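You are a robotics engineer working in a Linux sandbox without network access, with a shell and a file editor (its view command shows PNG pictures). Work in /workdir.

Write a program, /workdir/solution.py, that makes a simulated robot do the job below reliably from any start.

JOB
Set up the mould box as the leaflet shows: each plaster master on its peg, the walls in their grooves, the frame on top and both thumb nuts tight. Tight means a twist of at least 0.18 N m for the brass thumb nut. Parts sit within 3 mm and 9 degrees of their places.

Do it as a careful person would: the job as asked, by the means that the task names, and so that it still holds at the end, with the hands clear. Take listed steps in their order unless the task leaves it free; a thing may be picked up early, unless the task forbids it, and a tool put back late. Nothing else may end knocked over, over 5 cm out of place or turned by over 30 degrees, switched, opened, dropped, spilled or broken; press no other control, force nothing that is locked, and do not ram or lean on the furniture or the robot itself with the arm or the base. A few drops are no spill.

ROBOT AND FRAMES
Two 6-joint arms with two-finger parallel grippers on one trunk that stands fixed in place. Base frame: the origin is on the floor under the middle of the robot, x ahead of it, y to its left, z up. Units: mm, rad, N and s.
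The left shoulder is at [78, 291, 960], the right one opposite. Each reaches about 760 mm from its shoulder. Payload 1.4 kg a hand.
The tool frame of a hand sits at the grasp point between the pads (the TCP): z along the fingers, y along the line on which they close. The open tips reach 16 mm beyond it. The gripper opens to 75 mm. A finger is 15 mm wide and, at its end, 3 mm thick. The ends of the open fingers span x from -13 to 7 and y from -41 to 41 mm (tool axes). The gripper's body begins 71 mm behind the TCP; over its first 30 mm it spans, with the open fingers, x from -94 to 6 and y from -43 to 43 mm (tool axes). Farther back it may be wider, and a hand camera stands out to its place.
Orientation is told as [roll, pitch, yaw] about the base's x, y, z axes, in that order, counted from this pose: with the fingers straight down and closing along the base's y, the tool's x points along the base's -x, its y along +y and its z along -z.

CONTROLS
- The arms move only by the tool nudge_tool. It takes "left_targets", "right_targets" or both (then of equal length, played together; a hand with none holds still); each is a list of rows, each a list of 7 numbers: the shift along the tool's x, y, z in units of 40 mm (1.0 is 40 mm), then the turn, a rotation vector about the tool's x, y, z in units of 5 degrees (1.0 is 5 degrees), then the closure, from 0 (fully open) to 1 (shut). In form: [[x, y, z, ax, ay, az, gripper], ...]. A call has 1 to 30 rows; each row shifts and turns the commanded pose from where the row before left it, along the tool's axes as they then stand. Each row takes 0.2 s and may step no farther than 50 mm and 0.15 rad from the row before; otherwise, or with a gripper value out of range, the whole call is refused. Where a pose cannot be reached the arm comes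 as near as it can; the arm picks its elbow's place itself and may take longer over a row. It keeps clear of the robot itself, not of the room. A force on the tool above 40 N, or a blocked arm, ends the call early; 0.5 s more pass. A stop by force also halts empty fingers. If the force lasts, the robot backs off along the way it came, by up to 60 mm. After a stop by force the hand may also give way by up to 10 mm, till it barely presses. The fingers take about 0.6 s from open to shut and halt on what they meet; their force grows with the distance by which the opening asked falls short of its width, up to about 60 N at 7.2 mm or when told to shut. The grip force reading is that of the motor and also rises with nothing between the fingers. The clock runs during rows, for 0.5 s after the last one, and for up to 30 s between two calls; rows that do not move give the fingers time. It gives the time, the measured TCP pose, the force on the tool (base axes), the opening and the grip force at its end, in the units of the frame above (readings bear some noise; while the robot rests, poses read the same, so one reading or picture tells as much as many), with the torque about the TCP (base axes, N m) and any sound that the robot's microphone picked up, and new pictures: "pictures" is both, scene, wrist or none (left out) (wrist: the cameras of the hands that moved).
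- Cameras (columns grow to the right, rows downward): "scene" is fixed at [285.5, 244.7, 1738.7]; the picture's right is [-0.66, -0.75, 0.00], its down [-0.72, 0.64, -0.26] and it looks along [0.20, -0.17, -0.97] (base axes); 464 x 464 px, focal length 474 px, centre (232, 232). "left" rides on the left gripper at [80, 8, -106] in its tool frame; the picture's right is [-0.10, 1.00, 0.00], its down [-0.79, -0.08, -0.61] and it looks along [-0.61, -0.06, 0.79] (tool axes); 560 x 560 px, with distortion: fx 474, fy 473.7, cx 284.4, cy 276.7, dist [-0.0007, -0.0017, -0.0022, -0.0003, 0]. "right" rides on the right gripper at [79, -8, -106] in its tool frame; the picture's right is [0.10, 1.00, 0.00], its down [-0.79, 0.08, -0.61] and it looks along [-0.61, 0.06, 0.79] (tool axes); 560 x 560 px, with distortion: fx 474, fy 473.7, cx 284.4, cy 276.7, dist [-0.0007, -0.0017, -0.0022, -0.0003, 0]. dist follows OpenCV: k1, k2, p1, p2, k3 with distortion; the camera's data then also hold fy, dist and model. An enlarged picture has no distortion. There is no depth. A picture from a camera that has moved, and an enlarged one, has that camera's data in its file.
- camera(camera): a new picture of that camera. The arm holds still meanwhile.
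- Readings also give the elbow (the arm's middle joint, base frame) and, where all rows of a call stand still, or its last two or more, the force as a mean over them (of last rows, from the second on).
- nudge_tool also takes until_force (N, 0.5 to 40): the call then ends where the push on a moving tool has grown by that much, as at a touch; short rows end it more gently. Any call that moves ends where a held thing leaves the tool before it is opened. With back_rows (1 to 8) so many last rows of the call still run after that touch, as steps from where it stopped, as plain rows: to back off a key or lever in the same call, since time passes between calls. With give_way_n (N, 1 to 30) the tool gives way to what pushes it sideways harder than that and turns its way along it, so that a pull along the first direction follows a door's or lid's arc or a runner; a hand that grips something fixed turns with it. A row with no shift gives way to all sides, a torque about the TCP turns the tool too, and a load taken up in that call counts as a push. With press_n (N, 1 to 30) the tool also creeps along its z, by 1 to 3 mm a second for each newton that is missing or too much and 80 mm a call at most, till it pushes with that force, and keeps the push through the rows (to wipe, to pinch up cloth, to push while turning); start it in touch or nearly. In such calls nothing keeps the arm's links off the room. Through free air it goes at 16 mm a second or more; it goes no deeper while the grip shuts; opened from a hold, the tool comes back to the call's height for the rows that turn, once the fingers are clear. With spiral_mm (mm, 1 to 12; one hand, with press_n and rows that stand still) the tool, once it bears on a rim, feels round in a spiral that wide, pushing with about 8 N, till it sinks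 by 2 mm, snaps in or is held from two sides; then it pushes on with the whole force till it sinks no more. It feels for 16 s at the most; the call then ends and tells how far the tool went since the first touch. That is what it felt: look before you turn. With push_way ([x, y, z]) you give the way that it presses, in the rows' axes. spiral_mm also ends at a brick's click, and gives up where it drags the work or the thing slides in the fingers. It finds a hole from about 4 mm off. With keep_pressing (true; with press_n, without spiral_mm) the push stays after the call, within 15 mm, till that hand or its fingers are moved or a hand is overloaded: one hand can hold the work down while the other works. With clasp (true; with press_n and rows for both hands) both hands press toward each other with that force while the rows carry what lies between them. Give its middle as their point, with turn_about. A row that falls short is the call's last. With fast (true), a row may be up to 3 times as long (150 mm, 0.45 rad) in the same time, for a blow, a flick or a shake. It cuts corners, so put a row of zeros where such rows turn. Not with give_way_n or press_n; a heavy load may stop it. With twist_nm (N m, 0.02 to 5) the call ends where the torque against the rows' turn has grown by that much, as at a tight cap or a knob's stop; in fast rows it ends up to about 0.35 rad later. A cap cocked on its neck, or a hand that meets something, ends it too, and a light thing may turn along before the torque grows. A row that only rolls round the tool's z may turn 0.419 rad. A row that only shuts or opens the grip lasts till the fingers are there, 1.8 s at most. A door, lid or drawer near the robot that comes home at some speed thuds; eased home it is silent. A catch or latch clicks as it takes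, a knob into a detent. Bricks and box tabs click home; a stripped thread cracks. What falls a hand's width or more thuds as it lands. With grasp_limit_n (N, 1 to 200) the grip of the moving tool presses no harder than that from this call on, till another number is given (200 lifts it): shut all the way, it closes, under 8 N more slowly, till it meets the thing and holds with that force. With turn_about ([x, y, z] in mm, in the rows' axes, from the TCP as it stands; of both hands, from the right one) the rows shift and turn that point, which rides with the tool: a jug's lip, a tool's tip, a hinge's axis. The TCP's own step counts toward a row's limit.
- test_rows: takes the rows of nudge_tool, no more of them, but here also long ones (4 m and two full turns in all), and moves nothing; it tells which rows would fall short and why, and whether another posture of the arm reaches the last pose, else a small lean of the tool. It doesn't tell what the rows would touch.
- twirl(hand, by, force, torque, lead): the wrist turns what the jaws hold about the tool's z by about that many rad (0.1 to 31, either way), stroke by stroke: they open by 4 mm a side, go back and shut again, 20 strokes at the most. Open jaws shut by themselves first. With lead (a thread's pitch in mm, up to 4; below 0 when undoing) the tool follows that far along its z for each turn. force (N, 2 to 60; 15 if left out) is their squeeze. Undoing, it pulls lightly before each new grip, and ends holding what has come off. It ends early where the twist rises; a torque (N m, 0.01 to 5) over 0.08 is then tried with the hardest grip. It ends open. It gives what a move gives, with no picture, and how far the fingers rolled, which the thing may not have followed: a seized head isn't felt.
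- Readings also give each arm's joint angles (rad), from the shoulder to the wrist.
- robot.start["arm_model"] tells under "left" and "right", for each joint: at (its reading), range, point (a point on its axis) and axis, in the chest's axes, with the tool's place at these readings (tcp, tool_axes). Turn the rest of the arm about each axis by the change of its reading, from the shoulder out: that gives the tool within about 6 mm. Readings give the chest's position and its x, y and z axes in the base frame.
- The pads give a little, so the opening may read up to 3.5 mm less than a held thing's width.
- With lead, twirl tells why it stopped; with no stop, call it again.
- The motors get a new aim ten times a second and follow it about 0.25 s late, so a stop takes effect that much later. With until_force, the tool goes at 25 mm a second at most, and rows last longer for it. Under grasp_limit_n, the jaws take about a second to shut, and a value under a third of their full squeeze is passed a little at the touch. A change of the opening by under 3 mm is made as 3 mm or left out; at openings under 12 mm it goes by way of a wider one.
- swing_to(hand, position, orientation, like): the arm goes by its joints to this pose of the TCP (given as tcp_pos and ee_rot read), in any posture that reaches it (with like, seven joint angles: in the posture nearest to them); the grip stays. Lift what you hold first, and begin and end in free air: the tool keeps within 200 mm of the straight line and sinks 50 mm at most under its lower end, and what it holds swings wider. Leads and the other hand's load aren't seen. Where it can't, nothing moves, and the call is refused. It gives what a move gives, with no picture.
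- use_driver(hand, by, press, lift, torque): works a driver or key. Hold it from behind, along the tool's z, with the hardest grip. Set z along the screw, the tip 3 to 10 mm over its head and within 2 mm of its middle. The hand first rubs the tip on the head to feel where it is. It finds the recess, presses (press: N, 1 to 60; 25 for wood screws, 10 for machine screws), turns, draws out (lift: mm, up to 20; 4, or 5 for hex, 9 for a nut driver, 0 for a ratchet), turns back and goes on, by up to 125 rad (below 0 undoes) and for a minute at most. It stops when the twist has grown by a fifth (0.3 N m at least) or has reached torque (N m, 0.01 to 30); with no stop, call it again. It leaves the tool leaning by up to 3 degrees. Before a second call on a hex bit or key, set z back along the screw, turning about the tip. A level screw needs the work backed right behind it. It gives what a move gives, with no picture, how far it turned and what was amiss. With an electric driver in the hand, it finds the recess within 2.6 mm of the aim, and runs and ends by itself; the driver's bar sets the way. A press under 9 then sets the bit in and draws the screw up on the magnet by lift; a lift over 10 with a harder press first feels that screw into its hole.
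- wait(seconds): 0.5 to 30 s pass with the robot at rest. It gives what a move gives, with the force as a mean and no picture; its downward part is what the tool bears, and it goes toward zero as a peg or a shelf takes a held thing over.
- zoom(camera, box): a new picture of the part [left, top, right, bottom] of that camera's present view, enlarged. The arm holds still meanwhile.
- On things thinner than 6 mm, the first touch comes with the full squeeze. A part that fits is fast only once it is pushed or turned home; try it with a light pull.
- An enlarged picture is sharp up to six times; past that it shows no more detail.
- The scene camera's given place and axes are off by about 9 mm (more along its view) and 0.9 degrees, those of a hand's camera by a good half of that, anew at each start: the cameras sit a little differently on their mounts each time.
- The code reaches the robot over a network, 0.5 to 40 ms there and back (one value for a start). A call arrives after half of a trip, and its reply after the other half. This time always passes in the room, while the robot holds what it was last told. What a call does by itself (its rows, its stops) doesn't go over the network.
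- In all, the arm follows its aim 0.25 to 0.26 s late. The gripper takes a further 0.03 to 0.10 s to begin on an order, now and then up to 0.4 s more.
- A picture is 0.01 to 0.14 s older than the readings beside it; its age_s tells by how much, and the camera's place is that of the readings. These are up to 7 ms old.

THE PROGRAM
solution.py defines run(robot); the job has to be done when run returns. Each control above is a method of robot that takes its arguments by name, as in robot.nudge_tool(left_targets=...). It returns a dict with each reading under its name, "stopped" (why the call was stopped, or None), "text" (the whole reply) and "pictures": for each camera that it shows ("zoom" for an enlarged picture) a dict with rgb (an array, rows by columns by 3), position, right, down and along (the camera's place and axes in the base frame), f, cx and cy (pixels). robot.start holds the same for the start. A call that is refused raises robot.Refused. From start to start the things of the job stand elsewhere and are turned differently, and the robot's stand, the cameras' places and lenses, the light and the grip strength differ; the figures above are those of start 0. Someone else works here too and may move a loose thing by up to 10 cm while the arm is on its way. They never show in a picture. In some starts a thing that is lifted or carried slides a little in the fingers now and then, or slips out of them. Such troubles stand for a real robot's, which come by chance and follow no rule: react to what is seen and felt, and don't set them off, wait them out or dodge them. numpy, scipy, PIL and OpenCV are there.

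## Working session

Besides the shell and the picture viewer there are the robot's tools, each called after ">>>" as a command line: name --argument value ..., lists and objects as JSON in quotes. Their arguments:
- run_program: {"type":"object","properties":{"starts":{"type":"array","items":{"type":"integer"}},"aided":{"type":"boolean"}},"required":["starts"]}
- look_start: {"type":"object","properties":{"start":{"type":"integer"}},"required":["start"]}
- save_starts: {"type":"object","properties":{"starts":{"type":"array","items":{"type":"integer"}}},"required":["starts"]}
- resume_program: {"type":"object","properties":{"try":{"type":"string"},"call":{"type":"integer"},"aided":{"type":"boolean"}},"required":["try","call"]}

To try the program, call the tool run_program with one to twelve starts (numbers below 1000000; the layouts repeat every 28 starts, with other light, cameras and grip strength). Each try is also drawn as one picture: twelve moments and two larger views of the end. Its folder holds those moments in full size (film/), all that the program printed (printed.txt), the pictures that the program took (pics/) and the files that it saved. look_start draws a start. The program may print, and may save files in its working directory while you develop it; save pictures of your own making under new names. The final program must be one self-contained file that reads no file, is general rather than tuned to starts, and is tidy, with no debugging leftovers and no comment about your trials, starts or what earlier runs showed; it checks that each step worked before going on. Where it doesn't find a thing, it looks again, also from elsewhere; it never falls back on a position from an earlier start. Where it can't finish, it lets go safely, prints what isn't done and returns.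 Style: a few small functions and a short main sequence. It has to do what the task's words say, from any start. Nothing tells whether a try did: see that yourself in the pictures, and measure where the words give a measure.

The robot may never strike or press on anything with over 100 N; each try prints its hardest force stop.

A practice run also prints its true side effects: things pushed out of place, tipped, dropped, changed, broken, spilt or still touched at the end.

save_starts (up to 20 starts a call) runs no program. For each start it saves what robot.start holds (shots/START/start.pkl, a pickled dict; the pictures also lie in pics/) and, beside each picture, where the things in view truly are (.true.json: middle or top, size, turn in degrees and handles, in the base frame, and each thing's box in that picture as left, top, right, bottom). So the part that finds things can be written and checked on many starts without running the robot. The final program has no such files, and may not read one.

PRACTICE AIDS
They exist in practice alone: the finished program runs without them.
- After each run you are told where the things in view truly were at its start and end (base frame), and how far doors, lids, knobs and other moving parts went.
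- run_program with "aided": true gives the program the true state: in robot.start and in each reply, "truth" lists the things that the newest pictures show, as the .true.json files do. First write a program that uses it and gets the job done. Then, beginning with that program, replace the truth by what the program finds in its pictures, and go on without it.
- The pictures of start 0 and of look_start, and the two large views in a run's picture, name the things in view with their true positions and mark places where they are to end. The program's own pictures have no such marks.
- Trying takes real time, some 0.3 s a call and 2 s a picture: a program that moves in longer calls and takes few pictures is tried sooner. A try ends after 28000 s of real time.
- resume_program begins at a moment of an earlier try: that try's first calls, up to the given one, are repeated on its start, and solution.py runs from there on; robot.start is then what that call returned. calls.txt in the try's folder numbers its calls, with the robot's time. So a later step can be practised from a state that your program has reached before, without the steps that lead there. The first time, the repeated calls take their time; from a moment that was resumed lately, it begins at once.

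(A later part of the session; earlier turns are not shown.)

```bash
cd /workdir; cat src/f_bench.py; cat src/g_plan.py
```

```text
# ---------------------------------------------------------------- the bench

PALM = [CORNERS * [50, 45, 15] + [-44, 0, -86], CORNERS * [55, 60, 70] + [-40, 0, -171],
        np.array([(x, y, z) for x, z in ((0, -100), (60, -90), (97, -92), (112, -111), (85, -140), (0, -140)) for y in (-32, 32)])]
LEAFLET = np.array([(193 * s, y, 265 * s) for s in np.linspace(0, 1, 30) for y in np.linspace(-214, 214, 37)]
                   + [(193 * s, y, z) for s in np.linspace(0, 1, 14) for z in np.arange(0, 265 * s, 15) for y in (-214, 214)])
ROOM, SEEN, NOWHERE = 640.0, 0.45, flat(-2000, 0)
STANDING, HELD_OUT = (5, 5, 0, 0, 0, 0.1), (4, 4, 4, 0.04, 0.04, 0.04)
SURVEY = [(260, 110, 990, -1.5, 0), (340, 220, 1020, -1.2, 0.2), (340, 330, 990, -1.2, 0.2), (420, 165, 1020, 0, 0.2),
          (520, 165, 990, 0, 0.4), (520, 385, 990, 0, 0.4), (420, 385, 990, 0.8, 0.2), (260, 275, 990, 1.5, 0),
          (280, 385, 990, 0.4, 0)]
NO_POSES = np.zeros((0, 4, 4))
AMISS = {LONG_WALL: spun(0, np.array([-0.23, -0.11, 0.11, 0.23])), DOUBLE_STEP: spun(2, np.arange(1, 4) * np.pi / 2)}


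class Thing:
    """A thing that rides on its base: another thing, a hand, or None for the table."""

    def __init__(self, name, shape, T, base=None):
        self.name, self.shape = name, shape
        self.seat = self.source = self.gripped = self.looks = None
        self.turns = self.twist = 0.0
        self.put(T, base)

    def put(self, T, base=None):
        self.base, self.local = base, inv(base.T) @ T if base else T

    def hold(self, T, arm):
        """Notes a pose in a hand from which later slides are measured."""
        self.put(T, arm)
        self.gripped, self.looks = self.local, None

    @property
    def T(self):
        return self.base.T @ self.local if self.base else self.local

    @property
    def found(self):
        return self.T[0, 3] > 0


def near_seat(thing, seat):
    """Whether a thing that rides on the plate is in a seat."""
    off = gap(seat, thing.local)
    return norm(off[:2]) < 2.6 and off[2] < 2.3 and (thing.shape.period < 1 or abs(wrap(off[5], thing.shape.period)) < 0.15)


@functools.lru_cache(maxsize=None)
def hand_planes(width):
    return [(hull_planes(s), s.min(0), s.max(0)) for s in PALM + finger_solids(width, np.linspace(-5, -94, 88)[16 - FINGER_Z])]


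def clearance(points, T, width, load=None, enough=25.0):
    """The room between the hand at pose T, with a load given as shape and place in the hand, and all around it."""
    palm = at(T, np.concatenate(PALM))
    room = min(enough, palm[:, 2].min() - TABLE + 2, ROOM - abs(palm[:, 1]).max())
    local = at(inv(T), points)
    for planes, low, high in hand_planes(round(width)):
        near = local[((local > low - room) & (local < high + room)).all(1)]
        room = (near @ planes[:, :3].T + planes[:, 3]).max(1).min(initial=room)
    if load:
        local = at(inv(load[1]), local)
        for middle, half in load[0].boxes:
            room = (abs(local - middle) - half).max(1).min(initial=room)
    return room


class Bench:
    """The arms and what is known of the things on the table."""

    def __init__(self, robot):
        self.arms = self.left, self.right = Arm(robot, "left"), Arm(robot, "right")
        self.things, self.fixed, self.pulled = [Thing(name, shape, NOWHERE) for name, shape in KINDS], np.zeros((0, 3)), 0.0
        self.plate, self.holder, self.rest, self.frame = self.things[:4]
        self.station_cost, self.surveys, self.handled = 0.0, 0, None
        self.setbacks = Trouble, robot.Refused, np.linalg.LinAlgError
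        for wall, y in zip(self.all_of(*WALLS), SLOTS):
            wall.put(NOWHERE @ flat(0, y, 0, SLOT_FLOOR), self.holder)
        for arm in self.arms:
            arm.error[6:8] = self.left.error[6:8]
            arm.place_view(View(robot.start["pictures"][arm.name]))
            arm.ease()

    def other(self, arm):
        return self.right if arm is self.left else self.left

    def all_of(self, *shapes):
        return [t for t in self.things if t.shape in shapes]

    def loose(self, *shapes):
        """The parts of these shapes, or of any, that are not yet in their seats."""
        return [t for t in self.all_of(*shapes or [shape for shape, _ in SEATS]) if t.seat is None]

    def small(self):
        return self.loose(*SMALL_SHAPES)

    def open_seats(self):
        return [(shape, seat) for shape, seat in SEATS if not any(t.seat is seat for t in self.things)]

    def seat_for(self, thing):
        return next(seat for shape, seat in self.open_seats() if shape is thing.shape)

    def riders(self, body):
        return [t for t in self.things if t.base is body]

    def load(self, arm):
        return next((t for t in self.things if t.base is arm), None)

    def points(self, *without):
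        """Points on all that a hand must keep clear of."""
        return np.concatenate([self.fixed] + [at(t.T, t.shape.skin) for t in self.things if t not in without])

    def solids(self, *without):
        """What may hide edges or stand too close to them."""
        return [box_planes(t.T, box + [[0, 0, 0], [1, 1, 0]]) for t in self.things if t not in without for box in t.shape.boxes]

    def fit(self, thing, T, views, spread, reach, about=None):
        """Fits a thing from a guess at its pose: the holder with the walls in it, the plate with its masters."""
        if about is None:
            about = thing.base.T @ pose(PAD) if thing.base in self.arms else levelled(T, T[2, 3])
        was = thing.local
        thing.put(T, thing.base)
        riders = [t for t in self.riders(thing) if thing is self.holder or t.shape in MASTERS and t.seat is not None]
        found = fit(thing.shape, T, views, spread, reach, self.solids(thing), about, [(t.shape, t.local, self.solids(t)) for t in riders])
        thing.local = was
        return found

    def look(self, arm):
        """A picture from a hand; where it shows too little of the mat, the plate tells the camera's pose."""
        view = arm.look()
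        if not len(view.lines):
            T, score = self.fit(self.plate, self.plate.T, [view], (4, 4, 4, 0.015, 0.015, 0.02), 5, arm.tool)
            if score > 0.65:
                arm.learn(self.plate.T @ inv(T) @ view.T, np.diag([2] * 3 + [1e5] * 3))
                view.T = arm.tool @ arm.mount
            note(" anchor", score, gap(self.plate.T, T)[:3])  #dbg
        return view

    def park(self, arm):
        home = downward((270, 380 * arm.side, 960), 0)
        if norm(gap(arm.tool, home)[:3]) > 30:
            self.carry(arm, home)

    def carry(self, arm, T):
        """Takes the hand to pose T over everything, no higher than it must."""
        load = self.load(arm)
        points, start, arm.sent_to = self.points(load), arm.tool, T
        lowest = TABLE + 32 + (start[2, 3] - load.T[2, 3] if load else 16)
        load = load and (load.shape, load.local)
        for height in np.arange(max(min(start[2, 3], T[2, 3]), lowest), 1030, 12):
            ends = [raised(U, max(height - U[2, 3], 0)) for U in (start, T)]
            poses = [arm.true_pose(q) for q in arm.arc(ends[1], ends[0], fine=3)]
            rooms = [clearance(points, U, arm.width, load) for U in [ends[0], *poses]]
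            if min(rooms) >= (min(14, rooms[0] - 2, rooms[-1] - 2) if min(rooms[0], rooms[-1]) > 8 else 14):
                break
        path = (arm.line(ends[0]) if height > start[2, 3] else []) + arm.arc(ends[1], ends[0])
        arm.follow(path + (arm.line(T, ends[1]) if height > T[2, 3] else []))
        arm.ease()
        if norm(gap(arm.tool, T)[:3]) > 20 and T[0, 3] > 300:
            arm.look()
            arm.go(T)
        expect(norm(gap(arm.tool, T)[:3]) < 35, f"the {arm.name} hand fell short")
        note(arm.name, "carry", T[:3, 3].round(), "h", height, "room", min(rooms), "miss", gap(arm.tool, T)[:3])  #dbg

    def look_round(self, arm, aside):
        """Pictures of this arm's half of the table."""
        self.park(self.other(arm))
        load, views = self.load(arm), []
        if not load:
            arm.grip(JAW)
        for x, y, z, yaw, lean in SURVEY:
            self.carry(arm, downward((x, y * arm.side, z), (yaw + aside) * arm.side, lean))
            views.append(arm.look())
            if load:
                views[-1].hide_hand(arm.mount, arm.width, [at(load.local, b[0] + (b[1] + 3) * CORNERS) for b in load.shape.boxes])
        if not load:
            arm.calibrate(views)
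        return views

    def free_cells(self, *without, off_mat=8):
        """Where on the map a thing may stand that hasn't been found."""
        cells = ((MAP > self.mat[0] - off_mat) & (MAP < self.mat[1] + [100, off_mat])).all(2)
        cells &= (abs((MAP - self.leaflet[:2, 3]) @ self.leaflet[:2, :2] - [200, 0]) > [205, 225]).any(2)
        return cells & ~covered([(t.shape, t.T) for t in self.things if t not in without], 6)

    def anywhere(self):
        """Where on the map a fallen thing may lie."""
        return self.free_cells(*self.things, off_mat=32) & (MAP[..., 0] < 730)

    def survey(self):
        """Looks over the whole table, each time a little differently, and finds the things that are not where they were."""
        aside, self.surveys = 0.25 * np.sin(2.4 * self.surveys), self.surveys + 1
        left, right = (self.look_round(arm, aside) for arm in self.arms)
        if not self.plate.found:
            shift = miscount(left, right)
            note("miscount", shift, self.left.error[6:8], self.right.error[6:8])  #dbg
            foot = (self.left.error[6] + self.right.error[6] + shift) / 2
            self.left.recount(left, wrap(foot, 4 * PITCH) - foot)
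            self.right.recount(right, wrap(foot, 4 * PITCH) - foot + shift)
        self.find(left + right)
        return left + right

    def find(self, views):
        self.mat, self.leaflet = find_mat(views), find_leaflet(views)
        self.fixed = at(self.leaflet, LEAFLET)
        either_way = find_flat(PLATE, views, TABLE, self.free_cells(*self.things))[0][0] @ HALF_TURNS
        known = bool(self.riders(self.plate))
        self.confirm(self.plate, views, [max(either_way, key=lambda T: T[:3, 0] @ self.plate.T[:3, 0] if known else lettering(T, views))])
        for thing in (t for t in self.loose() if t.base is self.plate):
            seat = self.open_seats()[0][1]
            thing.local = seat
            if self.confirm(thing, views, thing.T @ AMISS.get(thing.shape, NO_POSES)) and near_seat(thing, seat):
                thing.seat = thing.local = seat
        if self.frame.seat is None and self.frame.base not in self.arms:
            self.find_frame(views)
        if self.riders(self.holder):
            self.find_holder(views)
        self.missing(views, *WALLS)
        small = self.missing(views, *SMALL_SHAPES)
        for thing, (T, score) in zip(small, small and find_small([t.shape for t in small], views, self.free_cells(), self.solids())):
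            thing.put(T if score > SEEN else NOWHERE)
            note(" found", thing.name, score, versus(thing))  #dbg

    def confirm(self, thing, views, guesses=()):
        """Puts a thing where it fits best, of its old place and the guesses, and tells whether it shows there."""
        T, score = best(self.fit(thing, T, nearest_views(views, T), STANDING, 4) for T in [thing.T, *guesses])
        note(" there?", thing.name, gap(thing.T, T)[:3], score)  #dbg
        if score > SEEN:
            thing.put(T, thing.base)
        return score > SEEN

    def find_frame(self, views):
        cells = self.free_cells(self.rest, self.holder, *self.loose())
        if not self.confirm(self.frame, views, [find_flat(FRAME, views, TABLE + z, cells)[0][0] for z in (REST_TOP, 0)]):
            self.frame.put(NOWHERE)
        elif self.frame.base is None and self.frame.T[2, 3] > TABLE + 7:
            self.rest.put(levelled(self.frame.T, TABLE))

    def find_holder(self, views):
        """Finds the holder by the walls that stand in it."""
        walls = self.riders(self.holder)
        kin = [wall for wall in walls if wall.shape is walls[0].shape]
        found = find_flat(kin[0].shape, views, TABLE + SLOT_FLOOR, self.free_cells(self.holder, *walls, *self.small()), len(kin))
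        guesses = [U @ inv(wall.local) for T, _ in found for U in T @ HALF_TURNS for wall in kin]
        self.confirm(self.holder, views, [T for T in guesses if T[:3, 1] @ T[:3, 3] > 0])

    def missing(self, views, *shapes):
        """The loose things of these shapes that have to be sought on the table."""
        lost = [t for t in self.loose(*shapes) if t.base not in self.arms and not (t.base and self.confirm(t, views))]
        for thing in lost:
            thing.put(NOWHERE)
        return lost


# ---------------------------------------------------------------- grips and plans

Grip = collections.namedtuple("Grip", "T held width extra cost")
Plan = collections.namedtuple("Plan", "cost thing arm grip start goal")
TIPS = np.array([(6, 0, 16), (-5, 0, 16), (-11, 0, 10), (-19, 0, 0)])
PAD = np.array([-1, 0, 10])
RELEASE, MARGIN, HOPELESS, CLOSE_BY = 6.0, 15.0, 20.0, 235.0
SEATS = [(WALL_BLOCK, flat(-26, 17, 0, PLATE_TOP)), (DOUBLE_STEP, flat(28, 15, 0, PLATE_TOP)),
         (COLUMN, flat(24, -19, 0, PLATE_TOP)), (FLOOR, flat(-28, -16, 0, PLATE_TOP)),
         (LONG_WALL, flat(0, 39, 0, GROOVE_FLOOR)), (LONG_WALL, flat(0, -39, np.pi, GROOVE_FLOOR)),
         (SHORT_WALL, flat(-59, 0, np.pi / 2, GROOVE_FLOOR)), (SHORT_WALL, flat(59, 0, np.pi / 2, GROOVE_FLOOR)),
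         (FRAME, flat(0, 0, 0, WALL_TOP)), *[(NUT, flat(x, 0, 0, FRAME_TOP + THREAD)) for x in (-STUD_X, STUD_X)]]


def grip(point, yaw, width, lean=0.0, cost=0.0, extra=20.0, skew=0.0, short=0.0):
    """A tool pose on a thing: the pads' middle is over the point and their lowest corner is at its height.

    To reach farther the pads may stop short of the point, or come askew and turn the thing as they shut.
    """
    R = downward((0, 0, 0), 0, lean)[:3, :3]
    held = flat(*point[:2], yaw, point[2]) @ pose((-short - R[0] @ PAD, 0, -(TIPS @ R[2]).min()), R)
    return Grip(flat(0, 0, skew, 0) @ held, held, width, extra, cost + 2 * abs(lean) + 6 * abs(skew) + short / 3)


def small_grips(sides, low, high, fetching):
    grips = [grip((0, 0, low), yaw, width, lean, cost) for yaw, width, cost in sides
             for lean in ([0, -0.25, 0.25, -0.45, 0.45, -0.62, 0.62, 0.72] if fetching else [0])]
    return grips + [grip((0, 0, high), yaw, width, lean, cost + 1, 30, skew, short) for yaw, width, cost in sides * fetching
                    for lean in (0.62, 0.72, 0.8, 0.87, 0.91, 0.95) for skew in (0, -0.25, 0.25) for short in (0, 2)]


def all_grips(fetching):
    """For each shape, its grips apart from those that its symmetry gives."""
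    quarter, both = np.pi / 2, (0, np.pi)
    return {WALL_BLOCK: small_grips([(0, 13, 0), (quarter, 38, 0.5)], 4, 9, fetching),
            DOUBLE_STEP: small_grips([(k * quarter, 25, 0.3 * (1 - k % 2)) for k in range(4)], 3, 4, fetching),
            COLUMN: small_grips([(0, 21, 0)], 6, 14, fetching),
            FLOOR: small_grips([(0, 25, 0)], 3, 4, fetching),
            NUT: small_grips([(0, 27, 0)], 5, 7, fetching),
            LONG_WALL: [grip((5, 0, 26), np.pi, 6), grip((-5, 0, 26), 0, 6)],
            SHORT_WALL: [grip((0, 0, 28), 0, 6)],
            FRAME: [grip((0, 39.5, z), yaw, 13, 0, 2 * (z > 0)) for yaw in both for z in (-9, 1)]
            + [grip((72.5, 0, -4), quarter + yaw, 39, lean, 4) for yaw in both for lean in (0.3, 0.45, 0.6)],
            PLATE: [grip((x * s, y * s, 9.5), turn + yaw, width, lean, abs(x) / 60 + 4 * lean, 4.5)
                    for x, y, turn, width in [(x, 52.25, 0, 19.5) for x in (-45, 0, 45)] + [(80.25, 0, quarter, 35.5)]
                    for s in (1, -1) for yaw in both for lean in (0, 0.3, 0.55)]}


SEATING_GRIPS, FETCHING_GRIPS = all_grips(False), all_grips(True)
TOP_GRIPS = {LONG_WALL: [grip((0, 0, 36), yaw, 6, extra=24) for yaw in (0, np.pi)], SHORT_WALL: [grip((0, 0, 36), 0, 6)]}


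def turns(shape):
    """The turns that leave a shape as it is."""
    return flat(0, 0, np.arange(0, 2 * np.pi - 0.01, shape.period), 0)


def reach_cost(arm, T, margin=0.0):
    """What it costs to come down to tool poses: more near the end of the reach, and hopeless beyond it."""
    slack = np.minimum(arm.slack(T), arm.slack(raised(T, 50)) + 6) - margin
    return np.where(slack > 0, 4 * np.exp(-abs(slack) / 12) + 4 * np.exp(-abs(slack) / 4), HOPELESS - slack / 3)


def least_reach_cost(arm, shape, T, g, margin=0.0):
    return np.min([reach_cost(arm, T @ turn @ g.T, margin) for turn in turns(shape)], axis=0)


def room_above(points, T, width):
    return min(clearance(points, drawn_back(T, way), width, enough=12) for way in (0, 25, 60))


def effort(arm, T, width, points):
    """The cost of coming down to a tool pose among other things."""
    cost = float(reach_cost(arm, T))
    if cost >= HOPELESS:
        return cost
    room = room_above(points, T, width) if at(T, TIPS)[:, 2].min() > TABLE else 0
    return cost + (8 * np.exp(-room / 3) + min(2.5 * arm.failures(T), 5) if room > 1.5 else HOPELESS)


def easiest(arm, shape, T, held, width, points):
    """The cost and the pose of the like-looking turn of pose T that is easiest for a grip."""
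    return min(((effort(arm, T @ turn @ held, width, points), T @ turn) for turn in turns(shape)), key=lambda o: o[0])


def ways(bench, thing, T, grips, extra=12.0, without=()):
    """For each arm and grip, the cost of holding a thing at pose T, and the turn of T to take."""
    points = bench.points(thing, *without)
    for arm, g in itertools.product(bench.arms, grips[thing.shape]):
        cost, U = easiest(arm, thing.shape, T, g.T, g.width + min(g.extra, extra), points)
        yield Plan(cost + g.cost, thing, arm, g, U, U)


def cheapest(plans):
    return min(plans, key=lambda plan: plan.cost, default=Plan(np.inf, *[None] * 5))


def direct_plan(bench, thing, goal):
    """The cheapest way to take a thing to a goal in one grip."""
    pairs = zip(ways(bench, thing, thing.T, SEATING_GRIPS), ways(bench, thing, goal, SEATING_GRIPS, RELEASE))
    return cheapest(pick._replace(cost=pick.cost + place.cost, goal=place.goal) for pick, place in pairs)


def relays(bench, thing, goal, picks, keep_clear=()):
    """Ways to take a thing to a free spot from which it can go to the goal in one grip.

    The goal of each pick tells how the thing is to be held over the spot.
    """
    radius, points = norm(thing.shape.size[:2]), bench.points(thing)
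    taken = [(t.shape, t.T) for t in bench.things if t is not thing] + [(HOLDER, handy_holder(bench)), *keep_clear]
    free = ~covered(taken, radius + 18)
    free &= (MAP[..., 0] > max(bench.mat[0, 0] + radius + 5, CLOSE_BY + 10)) & (MAP[..., 0] < 540) & (abs(MAP[..., 1]) < 400)
    x, y = MAP[::8, ::8][free[::8, ::8]].T
    spots = flat(x[:, None], y[:, None], np.arange(0, 2 * np.pi, np.pi / 9)).reshape(-1, 4, 4)
    crowded = cKDTree(points[:, :2]).query(spots[:, :2, 3])[0] - radius
    onward = np.min([way.cost + least_reach_cost(way.arm, thing.shape, spots, way.grip, MARGIN)
                     for way in ways(bench, thing, goal, SEATING_GRIPS, RELEASE)], axis=0)
    onward += norm(spots[:, :2, 3] - thing.T[:2, 3]) / 200 + 12 * np.exp(-crowded / 12)
    for pick in picks:
        tools = spots @ pick.goal @ pick.grip.held
        costs = onward + reach_cost(pick.arm, tools) + abs(wrap(yaw_of(tools) - yaw_of(pick.start @ pick.grip.held))) / 3
        for k in np.argsort(costs)[:400:10]:
            put = effort(pick.arm, tools[k], pick.grip.width + RELEASE, points)
            if put < HOPELESS:
                yield pick._replace(cost=pick.cost + costs[k] + put, goal=spots[k] @ pick.goal)


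def relay_plan(bench, thing, goal, keep_clear=()):
    picks = sorted(ways(bench, thing, thing.T, FETCHING_GRIPS), key=lambda way: way.cost)[:6]
    return cheapest(relays(bench, thing, goal, [pick._replace(goal=np.eye(4)) for pick in picks if pick.cost < HOPELESS], keep_clear))


def held_plan(bench, arm, goal):
    """The way to take what a hand holds to a goal in the grip that it has."""
    thing = bench.load(arm)
    g = Grip(inv(thing.local), inv(thing.local), thing.width, 0, 0)
    cost, U = easiest(arm, thing.shape, goal, g.T, g.width + RELEASE, bench.points(thing))
    return Plan(cost, thing, arm, g, thing.T, U)


def slides(start, goals, count=9):
    """Level poses along the way from a start to each goal."""
    share = np.linspace(0, 1, count)
    x, y, z = np.moveaxis(start[:3, 3] + share[:, None] * (goals[..., None, :3, 3] - start[:3, 3]), -1, 0)
    return flat(x, y, yaw_of(start) + share * wrap(yaw_of(goals) - yaw_of(start))[..., None], z)


def room_beside(shape, poses, points):
    """How far points lie outside a shape's footprint, for each pose and point."""
    local = (points[:, :2] - poses[..., None, :2, 3]) @ poses[..., :2, :2]
    return (abs(local) - shape.size[:2]).max(-1)


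def drag_plan(bench, body, handle, goals, costs):
    """The best way to slide a body by a handle to one of the goals, and the small things that are in its way."""
    small, riders = bench.small(), [body, *bench.riders(body)]
    big = bench.points(*small, *riders)
    big = np.unique(big[big[:, 2] < TABLE + 25, :2] // 12, axis=0) * 12 + 6
    paths = slides(body.T, goals)
    room = np.array([room_beside(body.shape, path, big).min(-1, initial=99) for path in paths])
    costs = costs + 500 * (room.min(1) < np.minimum(room[:, 0] - 2, 14)) + 4 * np.exp(-room[:, -1] / 12)
    swept = room_beside(body.shape, paths, np.array([t.T[:3, 3] for t in small]).reshape(-1, 3)).min(1)
    swept = swept < [norm(t.shape.size[:2]) + (80 if t.T[0, 3] < CLOSE_BY and body is bench.plate else 13) for t in small]
    plans, points = [], bench.points(*small, *riders)
    for way in ways(bench, handle, handle.T, SEATING_GRIPS, without=small):
        tools = paths @ inv(body.T) @ way.start @ way.grip.T
        reach = reach_cost(way.arm, tools).max(1)
        total = way.cost + costs + reach + 1.5 * swept.sum(1) + 1e3 * (np.maximum(reach, way.cost) >= HOPELESS)
        k = total.argmin()
        if total[k] < 1e3 and room[k].min() > min(room[k, 0] - 2, 8) and min(room_above(points, T, way.grip.width + RELEASE) for T in tools[k, 1:]) > 6:
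            plans.append((way._replace(cost=total[k], goal=goals[k]), list(itertools.compress(small, swept[k]))))
    return min(plans, key=lambda plan: plan[0].cost, default=(cheapest([]), []))


def holder_too_far(bench):
    """By how much the holder stands farther off than is handy."""
    distance = min(norm(bench.holder.T[:2, 3] - (50, 300 * arm.side)) for arm in bench.arms)
    return max(distance - 395, 0) if len(bench.riders(bench.holder)) > 1 else 0


def handy_holder(bench):
    return bench.holder.T @ flat(0, -holder_too_far(bench), 0, 0)


def stroke_share(arm, nuts, margin):
    """Which share of a full turn the hand can make round nuts at these poses."""
    return np.mean([arm.slack(raised(nuts @ turn @ SEATING_GRIPS[NUT][0].T, 15)) > margin for turn in turns(NUT)], axis=0)


def seating_cost(bench, plates, margin=0.0):
    """For poses of the plate, what it costs to bring the parts that are not yet on it to their seats."""
    total = 0
    if holder_too_far(bench) > 25:
        total = 12.0 * (room_beside(PLATE, plates, at(handy_holder(bench), HOLDER.skin[::7])).min(-1) < margin + 5)
    for shape, seat in bench.open_seats():
        thing = bench.loose(shape)[0]
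        start = handy_holder(bench) @ thing.local if thing.base is bench.holder else thing.T
        relay = 3 if shape in SMALL_SHAPES else np.inf
        total += np.min([min(least_reach_cost(arm, shape, start, g), relay) + g.cost
                         + least_reach_cost(arm, shape, plates @ seat, g, margin) for arm in bench.arms for g in SEATING_GRIPS[shape]], axis=0)
        if shape is NUT:
            total += 25 * np.maximum(0.58 - np.max([stroke_share(arm, plates @ seat, margin) for arm in bench.arms], axis=0), 0)
    return total


def station_plan(bench):
    """How to slide the plate to where the hands reach all its seats well."""
    T = bench.plate.T
    x, y, turn = (a.ravel() for a in np.meshgrid(np.arange(320, 520, 20), np.arange(-20, 180, 20), np.arange(-6, 7) * 0.22))
    goals = flat(x, y, yaw_of(T) + turn)[x > bench.mat[0, 0] + 80]
    moved = norm(goals[:, :2, 3] - T[:2, 3]) / 150 + abs(wrap(yaw_of(goals) - yaw_of(T)))
    return drag_plan(bench, bench.plate, bench.plate, goals, seating_cost(bench, goals, MARGIN) + moved)


def holder_plan(bench, distance):
    """How to slide the holder along its length by about a distance, by the nearest short wall in it."""
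    holder, (aside, along) = bench.holder, np.reshape(np.meshgrid((0, -15, 15), distance * np.linspace(0.5, 1, 11)), (2, -1))
    handle = min(bench.riders(holder), key=lambda t: t.local[1, 3])
    return drag_plan(bench, holder, handle, holder.T @ flat(aside, along, 0, 0), abs(along - distance) / 2 + abs(aside))
```

```bash
cd /workdir; cat src/h_skills.py src/h_znuts.py
```

```text
# ---------------------------------------------------------------- seeing from near by

IN_HAND, FRAME_IN_HAND = (1.0, 0.3, 1.5, 0.008, 0.03, 0.015), (1.0, 0.5, 1.5, 0.03, 0.03, 0.015)


def sight(bench, view, thing, reach, spread=STANDING, others=()):
    """Corrects a thing's pose by a view, with other guesses if it fits poorly; tells whether it shows."""
    T, score = bench.fit(thing, thing.T, [view], spread, reach)
    enough, loyalty = (0.5, 0.12) if thing is bench.plate else (SEEN, 0.03)
    if score < 0.75 and len(others):
        U, other = best(bench.fit(thing, U, [view], spread, reach) for U in others)
        T, score = (U, other) if other > score + loyalty else (T, score)
    note(" sight", thing.name, gap(thing.T, T)[:3], np.degrees(gap(thing.T, T)[3:]), "s", score, versus(Thing(thing.name, thing.shape, T)))  #dbg
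    show(view, [(thing.shape, T)], bench.solids(thing))  #dbg
    if score > enough:
        thing.put(T, thing.base)
    return score > enough


def seek(bench, view, thing, reach=5):
    """Finds a thing near the place where it was."""
    if thing.shape in SMALL_SHAPES:
        others = [scan(thing.shape, thing.T, [view], 12, bench.solids(thing))]
    else:
        others = flat(*(np.r_[ring(7, 6), ring(14, 12)] if thing is bench.plate else ring(8, 6)).T, 0, 0) @ thing.T
    spread = HELD_OUT if thing.base in bench.arms else STANDING
    expect(sight(bench, view, thing, reach, spread, others), f"the {thing.name} is not where it was", Lost)


def slid_poses(arm, T, along, down, turns):
    """A load's pose T after it has slid in the fingers in each of these ways, and how unlikely that is."""
    pad = arm.tool @ pose(PAD)
    ahead = np.cross(pad[:3, 1], -UP)
    ways = np.array(list(itertools.product(along, down, turns)))
    turned = {turn: nudged(pad, [0, 0, 0, 0, turn, 0]) @ inv(pad) @ T for turn in turns}
    return np.array([pose(x * ahead - z * UP) @ turned[turn] for x, z, turn in ways]), abs(ways) @ [0.1, 0.006, 0.7]


def fit_load(bench, arm, view):
    """Finds by its edges how the load lies in the fingers."""
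    thing = bench.load(arm)
    spread = FRAME_IN_HAND if thing is bench.frame else IN_HAND
    first = arm.tool @ thing.gripped
    T, score = bench.fit(thing, first, [view], spread, 2.5)
    if score < (0.65 if thing.shape in SMALL_SHAPES else 0.93):
        turns = (0,) if thing.shape in SMALL_SHAPES else (0, -0.12, 0.12) + (-0.3, 0.3) * (score < 0.7)
        guesses = slid_poses(arm, thing.T, (0,), (0, 3, 6, 9, 13), turns)[0]
        U, other = best(bench.fit(thing, U, [view], spread, 2.5) for U in guesses)
        note(" SLID" if other > max(0.6, score + 0.08) else " slid?", gap(thing.T, U)[:3], np.degrees(gap(thing.T, U)[3:]), "s", score, other)  #dbg
        if other > max(0.6, score + 0.08):
            T, score = U, other
    note(" load", thing.name, gap(thing.T, T)[:3], np.degrees(gap(thing.T, T)[3:]), "s", score, versus(Thing(thing.name, thing.shape, T)))  #dbg
    show(view, [(thing.shape, T)], bench.solids(thing))  #dbg
    if score > SEEN:
        (thing.hold if norm(gap(first, T) * [1, 1, 1, 40, 40, 40]) > 1.6 else thing.put)(T, arm)


def relief(view, points):
    """The picture's slopes at each set of points, scaled so that the product of two sets tells their likeness."""
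    gy, gx = np.gradient(cv2.GaussianBlur(np.log(view.rgb.astype("f4").mean(2) + 10), (0, 0), 1.5))
    slope = np.dstack([gx, gy]) / (np.hypot(gx, gy)[..., None] + 0.01)
    values = view.sample(slope, view.project(points)).reshape(*points.shape[:-2], -1)
    values -= values.mean(-1, keepdims=True)
    return values / (norm(values)[..., None] + 1e-9)


def note_looks(thing, view):
    """Notes the pattern of a small load's face."""
    points = np.concatenate([skin(box + [[0], [0.4]], 0.8) for box in thing.shape.boxes])
    points = points[view.shows(at(thing.T, points), [box_planes(thing.T, box) for box in thing.shape.boxes])]
    points = np.random.default_rng(0).permutation(points)[:900]
    thing.gripped, thing.looks = thing.local, (points, relief(view, at(thing.T, points)))


def track_load(arm, thing, view):
    """Finds by its pattern how a small load has slid since that was noted; tells whether the pattern shows."""
    first, (points, pattern) = thing.gripped, thing.looks
    poses, unlikely = slid_poses(arm, arm.tool @ first, np.arange(-3, 4) * 0.6, np.arange(-2, 40) * 0.5, np.arange(-3, 4) * 0.07)
    likeness = relief(view, points @ poses[:, :3, :3].transpose(0, 2, 1) + poses[:, None, :3, 3]) @ pattern
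    k = np.argmax(likeness - unlikely)
    note(" load" if unlikely[k] < 0.01 else " load SLID", thing.name, gap(arm.tool @ first, poses[k])[:3], np.degrees(gap(arm.tool @ first, poses[k])[3:]), "ncc", likeness[k], likeness[unlikely.argmin()], versus(Thing(thing.name, thing.shape, poses[k])))  #dbg
    if likeness[k] > 0.3:
        thing.put(poses[k], arm)
    show(view, [(thing.shape, thing.T)], ())  #dbg
    return likeness[k] > 0.3


def check_load(bench, arm, view):
    """Makes sure that the hand still holds its load, and finds out how it lies in the fingers."""
    thing = bench.load(arm)
    expect(arm.width > thing.width - 3, f"the {thing.name} slipped out of the fingers", Lost)
    if not (thing.looks and track_load(arm, thing, view)):
        fit_load(bench, arm, view)
        if thing.shape in SMALL_SHAPES:
            note_looks(thing, view)


# ---------------------------------------------------------------- picking and placing

def come_over(bench, arm, T):
    if not bench.load(bench.other(arm)):
        bench.park(bench.other(arm))
    arm.closure = 0.0
    bench.carry(arm, drawn_back(T, 55))


def aim_anew(bench, plan, guide, reach):
    """Looks at a thing or at what it rides on, and returns the tool pose for its grip."""
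    seek(bench, bench.look(plan.arm), guide, reach)
    moved = gap(plan.start, plan.thing.T)
    expect(norm(moved[:3]) < 8 and (plan.thing.shape.period < 1 or abs(moved[5]) < 0.15), f"the {plan.thing.name} has moved")
    return plan.thing.T @ plan.grip.T


def come_round(bench, plan, guide):
    """Lowers the open fingers round a thing."""
    thing, arm, g = plan.thing, plan.arm, plan.grip
    thing.put(plan.start, thing.base)
    bench.handled = thing.shape
    come_over(bench, arm, thing.T @ g.T)
    points, T = bench.points(thing), aim_anew(bench, plan, guide, 5)
    extra = max(g.extra * np.array([1, 0.8, 0.6]), key=lambda e: min(room_above(points, T, g.width + e), e / 2 + 0.1))
    body = thing.shape.skin[thing.shape.skin[:, 2] <= PLATE_TOP] if thing is bench.plate else thing.shape.skin
    least = max((at(thing.T, body) @ upward(T)).max() + 5 - (at(T, TIPS) @ upward(T)).min(), 11)
    height = next((h for h in np.arange(least, 32, 7) if clearance(points, drawn_back(T, h), g.width + extra) > 7), 32)
    arm.closure = 1 - min(g.width + extra, JAW) / JAW
    arm.go(drawn_back(T, height), 12)
    arm.settle(drawn_back(T, height), PAD, (1.5, 4.0, 0.03), 3)
    T = aim_anew(bench, plan, guide, 3)
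    arm.settle(drawn_back(T, height - 2), PAD, (min(extra / 7, 1.8), 4.0, 0.025), 4)
    arm.go(drawn_back(T, 1), 5)
    if thing is bench.plate and gap(T, arm.tool)[2] > 2.5:
        arm.stir(raised(T, -2), 0.03)
    arm.settle(T, PAD, (1.8, 1.3, 0.03), 3)


def grasp(bench, plan, force):
    """Shuts the fingers on a thing where it stands, and returns its pose in the hand."""
    thing, arm, g = plan.thing, plan.arm, plan.grip
    note("GRASP", thing.name, arm.name, "cost", plan.cost, "at", thing.T[:2, 3], "lean", np.arccos(-g.T[2, 2]), "to", plan.goal[:2, 3])  #dbg
    come_round(bench, plan, bench.plate if thing.shape is SHORT_WALL and thing.base is bench.plate else thing)
    miss = inv(arm.tool @ pose(PAD)) @ thing.T @ g.T @ pose(PAD)
    arm.grip(0, grasp_limit_n=force)
    note("  grasp miss", miss[:3, 3], np.degrees(rotvec(miss[:3, :3])))  #dbg
    expect(abs(arm.width - g.width) < 3.5, f"the fingers missed the {thing.name}", Lost)
    thing.width = arm.width
    squared = pose(PAD + miss[:3, 3] * [1, 0, 1], rot(rotvec(miss[:3, :3]) * [0, 1, 0]))
    return squared @ pose(-PAD) @ inv(g.held)


def pick(bench, plan):
    """Takes a thing and lifts it a little."""
    thing, arm = plan.thing, plan.arm
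    held = grasp(bench, plan, 25 if thing.shape in SMALL_SHAPES else 45)
    thing.source = thing.T
    thing.hold(arm.tool @ held, arm)
    if thing.shape in SMALL_SHAPES:
        view = bench.look(arm)
        sight(bench, view, thing, 2.5, IN_HAND)
        note_looks(thing, view)
    arm.go(raised(arm.tool, 24), 12)
    check_load(bench, arm, bench.look(arm))


def let_go(arm, thing, T, base=None, extra=RELEASE):
    """Eases the arm, opens the fingers and lifts them off."""
    thing.put(T, base)
    arm.ease()
    arm.grip(arm.width + extra + 0.5)
    arm.go(raised(arm.tool, 40), 14)


def put_down(bench, plan):
    """Stands the load on what lies under the plan's goal."""
    thing, arm, level = plan.thing, plan.arm, plan.goal[2, 3]
    bench.carry(arm, raised(plan.goal @ inv(thing.local), 26))
    check_load(bench, arm, bench.look(arm))
    arm.go(raised(plan.goal @ inv(thing.local), 13), 8)
    arm.settle(raised(plan.goal @ inv(thing.local), 10), thing.local[:3, 3], (4, 4, 0.03), 3)
    check_load(bench, arm, bench.look(arm))
    landed = pose((*thing.T[:2, 3], level), plan.goal[:3, :3])
    for depth in (1.5, 4):
        if thing.T[2, 3] > level + 1:
            arm.go(raised(landed @ inv(thing.local), -depth), 3, False)
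            note("  put at height", thing.T[2, 3] - level, "tilt", np.degrees(np.arccos(min(thing.T[2, 2], 1))))  #dbg
    let_go(arm, thing, pose((*thing.T[:2, 3], level), plan.goal[:3, :3]), extra=16)


def slide(bench, plan, body):
    """Slides a body over the table."""
    arm = plan.arm
    grasp(bench, plan, 55)
    held, whole = inv(body.T) @ arm.tool, gap(body.T, plan.goal)
    poses = slides(body.T, plan.goal, int(norm(whole[:3]) / 12 + abs(whole[5]) / 0.1) + 3)
    arm.follow([arm.towards(T @ held) for T in poses[1:]], False)
    note("  slid; miss", gap(arm.tool, plan.goal @ held)[:3], np.degrees(gap(arm.tool, plan.goal @ held)[3:]), "F", arm.push)  #dbg
    let_go(arm, body, levelled(arm.tool @ inv(held), TABLE), extra=min(plan.grip.extra, 12))
    arm.grip(JAW)
    seek(bench, bench.look(arm), plan.thing)


# ---------------------------------------------------------------- seating

BESIDE = (0, 4)
RIMS = {SHORT_WALL: WALL_TOP, LONG_WALL: PLATE_TOP, FRAME: STUD_TOP, NUT: STUD_TOP}


def off_seat(bench, thing, seat):
    """The shift and the turn of a thing from its seat."""
    return gap(np.eye(4), inv(bench.plate.T @ seat) @ thing.T)


def height_over(bench, thing, seat):
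    """How high the highest corner of a thing's foot is over its seat."""
    foot = np.c_[oblong(*thing.shape.size[:2]), np.zeros(4)]
    return at(inv(bench.plate.T @ seat) @ thing.T, foot)[:, 2].max()


def over_seat(bench, arm, seat, height, offset=(0, 0)):
    """The tool pose that holds the load at a height over its seat, shifted along the tool's x and y."""
    return pose(arm.tool[:3, :2] @ offset) @ raised(bench.plate.T @ seat, height) @ inv(bench.load(arm).local)


def observe(bench, arm):
    view = bench.look(arm)
    check_load(bench, arm, view)
    seek(bench, view, bench.plate, 4)


def line_up(bench, arm, seat, rim, offset):
    """Brings the load to just above a rim, in line with its seat."""
    thing = bench.load(arm)
    above = rim + 2.7 + thing.shape.size[0] / 45
    arm.go(over_seat(bench, arm, seat, above + 4, offset))
    observe(bench, arm)
    arm.settle(over_seat(bench, arm, seat, above, offset), thing.local[:3, 3], (0.5, 1.3, 0.01), 5)
    note("  before", off_seat(bench, thing, seat)[:3], np.degrees(off_seat(bench, thing, seat)[3:]))  #dbg


def lower_in(bench, arm, seat):
    """Lowers the load past the rim of its seat, stirring where it catches, and returns the offset that let it in.

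    One try lands beside the seat on purpose, to tell by touch how low the load hangs in the fingers.
    """
    thing = bench.load(arm)
    rim = RIMS.get(thing.shape, PEG_TOP) - seat[2, 3]
    bench.carry(arm, over_seat(bench, arm, seat, rim + 30))
    observe(bench, arm)
    for attempt, offset in enumerate(((0, 0), (0, 0), BESIDE, (0, 0), (1, 0), (-1, 0), (2, 0), (-2, 0))):
        line_up(bench, arm, seat, rim, offset)
        arm.go(over_seat(bench, arm, seat, rim - 5.5, offset), 3, False)
        if rim - 3.5 < height_over(bench, thing, seat) < rim - 1.5 and offset != BESIDE:
            arm.go(over_seat(bench, arm, seat, rim - 8.5, offset), 3, False)
        note("  landed", off_seat(bench, thing, seat)[:3], np.degrees(off_seat(bench, thing, seat)[3:]), rim - height_over(bench, thing, seat))  #dbg
        if height_over(bench, thing, seat) > rim - 3.5 and offset != BESIDE:
            arm.stir(over_seat(bench, arm, seat, rim - 5.5, offset), 0.035 + 0.004 * attempt)
        observe(bench, arm)
        off = off_seat(bench, thing, seat)
        note("  TRY", attempt, thing.name, off[:3], np.degrees(off[3:]), "depth", rim - height_over(bench, thing, seat), "F", arm.push[:3])  #dbg
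        beside = offset == BESIDE and norm(off[:2]) > 2
        if height_over(bench, thing, seat) < rim - 2.8 and not beside:
            return offset[0], 0
        if off[2] > rim + 1.5 or beside and off[2] > rim - 2.8:
            thing.hold(raised(thing.T, rim - off[2]), arm)
    raise Trouble(f"the {thing.name} would not go in")


def press_home(bench, arm, seat, offset):
    """Presses the load down to its seat; where it sticks, it is lifted and lined up anew.

    Tells whether it surely went all the way.
    """
    thing = bench.load(arm)

    def sticks():
        return height_over(bench, thing, seat) > 2.8 or off_seat(bench, thing, seat)[2] > 1.5

    for attempt in range(4):
        if attempt or norm(off_seat(bench, thing, seat)[:2]) > 2.5 + abs(offset[0]):
            line_up(bench, arm, seat, 6, offset)
        arm.go(over_seat(bench, arm, seat, -4, offset), 6, False)
        if sticks():
            note("  stuck at", height_over(bench, thing, seat), off_seat(bench, thing, seat)[:3])  #dbg
            arm.stir(over_seat(bench, arm, seat, -6, offset), 0.03 + 0.005 * attempt)
            observe(bench, arm)
        note("  down", off_seat(bench, thing, seat)[:3], np.degrees(off_seat(bench, thing, seat)[3:]), "F", arm.push[:3])  #dbg
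        if not sticks() or attempt and height_over(bench, thing, seat) < 4:
            return not sticks()
    raise Trouble(f"the {thing.name} would not go down")


def look_at_seat(bench, view, thing, seat, home=True):
    """Looks how a part sits on the plate; tells whether it shows."""
    thing.put(bench.plate.T @ seat, bench.plate)
    spread = (0.4, 0.4, 0.2 if home else 1.0, 0.1, 0.01, 0.005) if thing.shape in WALLS else (1.5, 1.5, 1.5, 0.03, 0.03, 0.05)
    seen = sight(bench, view, thing, 3, spread, thing.T @ AMISS.get(thing.shape, NO_POSES))
    off = off_seat(bench, thing, seat)  #dbg
    note("  SITS", thing.name, seen, off[:3], np.degrees(off[3:]), versus(thing))  #dbg
    return seen


def straighten(bench, wall):
    """Shuts the fingers on the top of a wall that leans in its groove, which stands it upright."""
    wall.put(bench.plate.T @ wall.seat, bench.plate)
    plan = cheapest(ways(bench, wall, wall.T, TOP_GRIPS))
    note("STRAIGHTEN", wall.name, plan.cost)  #dbg
    expect(plan.cost < HOPELESS, f"a leaning {wall.name} is out of reach")
    come_round(bench, plan, bench.plate)
    plan.arm.grip(0, grasp_limit_n=10)
    let_go(plan.arm, wall, bench.plate.T @ wall.seat, bench.plate, 14)
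    return bench.look(plan.arm)


def keep_upright(bench, view):
    """Straightens the long walls that stand open on the plate, unless a view shows them upright."""
    for wall in (t for t in bench.all_of(LONG_WALL) if t.seat is not None and bench.frame.seat is None):
        for tries in itertools.count():
            if view and look_at_seat(bench, view, wall, wall.seat) and abs(wall.T[2, 1]) < 0.07:
                break
            expect(tries < 3, "a long wall will not stand upright")
            view = straighten(bench, wall)
            seek(bench, view, bench.plate)


def seat_part(bench, plan, seat):
    """Puts the load in its seat, lets go and looks how it sits, in doubt also from higher up."""
    thing, arm = plan.thing, plan.arm
    turned = inv(bench.plate.T) @ plan.goal
    home = press_home(bench, arm, turned, lower_in(bench, arm, turned))
    let_go(arm, thing, bench.plate.T @ seat, bench.plate)
    note("SEATED", thing.name)  #dbg
    for _ in range(2):
        view = bench.look(arm)
        sight(bench, view, bench.plate, 4)
        seen = look_at_seat(bench, view, thing, seat, home)
        if seen and near_seat(thing, seat):
            thing.seat = thing.local = seat
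            return keep_upright(bench, view)
        arm.go(raised(arm.tool, 50))
    expect(seen, f"the {thing.name} is not in its seat", Lost)
    pick(bench, cheapest(ways(bench, thing, thing.T, SEATING_GRIPS, RELEASE)))
    raise Trouble(f"the {thing.name} did not sit right")


# ---------------------------------------------------------------- the thumb nuts

FREE_TURNS, MOST_TURNS, SNUG, TIGHT, ROUND_NUT = 5.0, 8.0, 0.13, 0.26, 50.0


def on_nut(nut, yaw, dz=0.0):
    return flat(*nut.T[:2, 3], yaw, nut.T[2, 3] + dz) @ SEATING_GRIPS[NUT][0].T


def widest_stroke(bench, arm, nut):
    """The yaws at which an arm's widest clockwise stroke on a nut begins and ends."""
    points = bench.points(nut)

    def free(yaw):
        return min(arm.slack(on_nut(nut, yaw, dz)) for dz in (-30, 15)) > 3 and clearance(points, on_nut(nut, yaw, 3), ROUND_NUT) > 6

    run = max((list(run) for ok, run in itertools.groupby(np.arange(3.4, -3.4, -0.1), free) if ok), key=len, default=[0])
    return run[0], run[-1]


def round_nut(arm, nut, start, end, dz=0.0):
    return np.array([arm.towards(on_nut(nut, yaw, dz)) for yaw in np.linspace(start, end, int(abs(end - start) / 0.125) + 2)])


def take_nut(bench, arm, nut, yaw):
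    """Shuts the fingers on a nut that they stand round; where the nut has moved, so has the plate."""
    view = bench.look(arm)
    sight(bench, view, bench.plate, 3)
    local, was = nut.local, nut.T
    seek(bench, view, nut)
    bench.plate.put(pose(gap(was, nut.T)[:3]) @ bench.plate.T)
    nut.local = local
    nutline(bench, arm, nut, nut.seat, "nut")  #dbg
    arm.settle(on_nut(nut, yaw), PAD, (1.0, 1.3, 0.03), 4)
    arm.grip(0, grasp_limit_n=55)
    expect(abs(arm.width - 26.5) < 3, "the fingers missed a thumb nut", Lost)


def stroke(arm, nut, yaw, last, twist):
    """Turns a nut toward the last yaw or till it takes a twist, pressing the plate to the table; returns the yaw reached."""
    depth, felt = 0.0, [0.0, 0.0 if nut.turns < FREE_TURNS - 1 else 0.1]
    while yaw > last + 0.01 and nut.twist < twist:
        press, step = (24, 0.15) if max(felt[-2:]) > 0.08 else (12, 0.6)
        while arm.push[2] < press - 5 and depth < 2.2 * press:
            depth += min(press - arm.push[2], 15)
            arm.grind(round_nut(arm, nut, yaw, yaw, -depth))
        step = min(step, yaw - last)
        arm.grind(round_nut(arm, nut, yaw, yaw - step, -depth))
        yaw, nut.turns = yaw - step, nut.turns + step / (2 * np.pi)
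        if nut.turns < FREE_TURNS - 1:
            arm.idle_twists.append(arm.push[5])
        felt.append(arm.push[5] - np.median(arm.idle_twists))
        nut.twist = min(felt[-2:]) if len(felt) > 3 else 0.0
    note("  NUT turns", nut.turns, "depth", depth, "F", arm.push[:3], "idle", np.median(arm.idle_twists), (np.array(felt[2:]) * 100).astype(int))  #dbg
    arm.ease()
    arm.grip(ROUND_NUT)
    nut.local = raised(nut.seat, -min(nut.turns, THREAD))
    return yaw


def screw(bench, nut, turns, twist):
    """Screws a nut down, stroke by stroke, till it has made so many turns or takes a twist."""
    strokes = {arm: widest_stroke(bench, arm, nut) for arm in bench.arms}
    arm = max(strokes, key=lambda a: np.ptp(strokes[a]))
    first, last = strokes[arm]
    note("NUT", arm.name, first, last)  #dbg
    expect(first > last, "a thumb nut is out of reach")
    come_over(bench, arm, on_nut(nut, first))
    seek(bench, bench.look(arm), bench.plate)
    arm.closure = 1 - ROUND_NUT / JAW
    arm.go(on_nut(nut, first, 18))
    arm.go(on_nut(nut, first), 6)
    while True:
        take_nut(bench, arm, nut, first)
        yaw = stroke(arm, nut, first, max(last, first - 2 * np.pi * (turns - nut.turns)), twist)
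        if nut.twist >= twist or nut.turns > turns - 0.02:
            return arm.go(raised(arm.tool, 40), 14)
        arm.follow(round_nut(arm, nut, yaw, first)[1:])


def tighten(bench):
    """Runs both nuts down before either is drawn tight, since one alone would lever the frame up."""
    a, b = bench.all_of(NUT)
    for nut, turns, twist in ((a, FREE_TURNS, SNUG), (b, MOST_TURNS, SNUG), (a, MOST_TURNS, TIGHT), (b, MOST_TURNS, TIGHT)):
        if nut.twist < twist and nut.turns < turns - 0.02:
            screw(bench, nut, turns, twist)
            checkpoint(bench, "screwed")  #dbg
        if turns == MOST_TURNS and nut.twist < twist:
            nut.turns = FREE_TURNS
            raise Trouble("a thumb nut does not draw tight")
```

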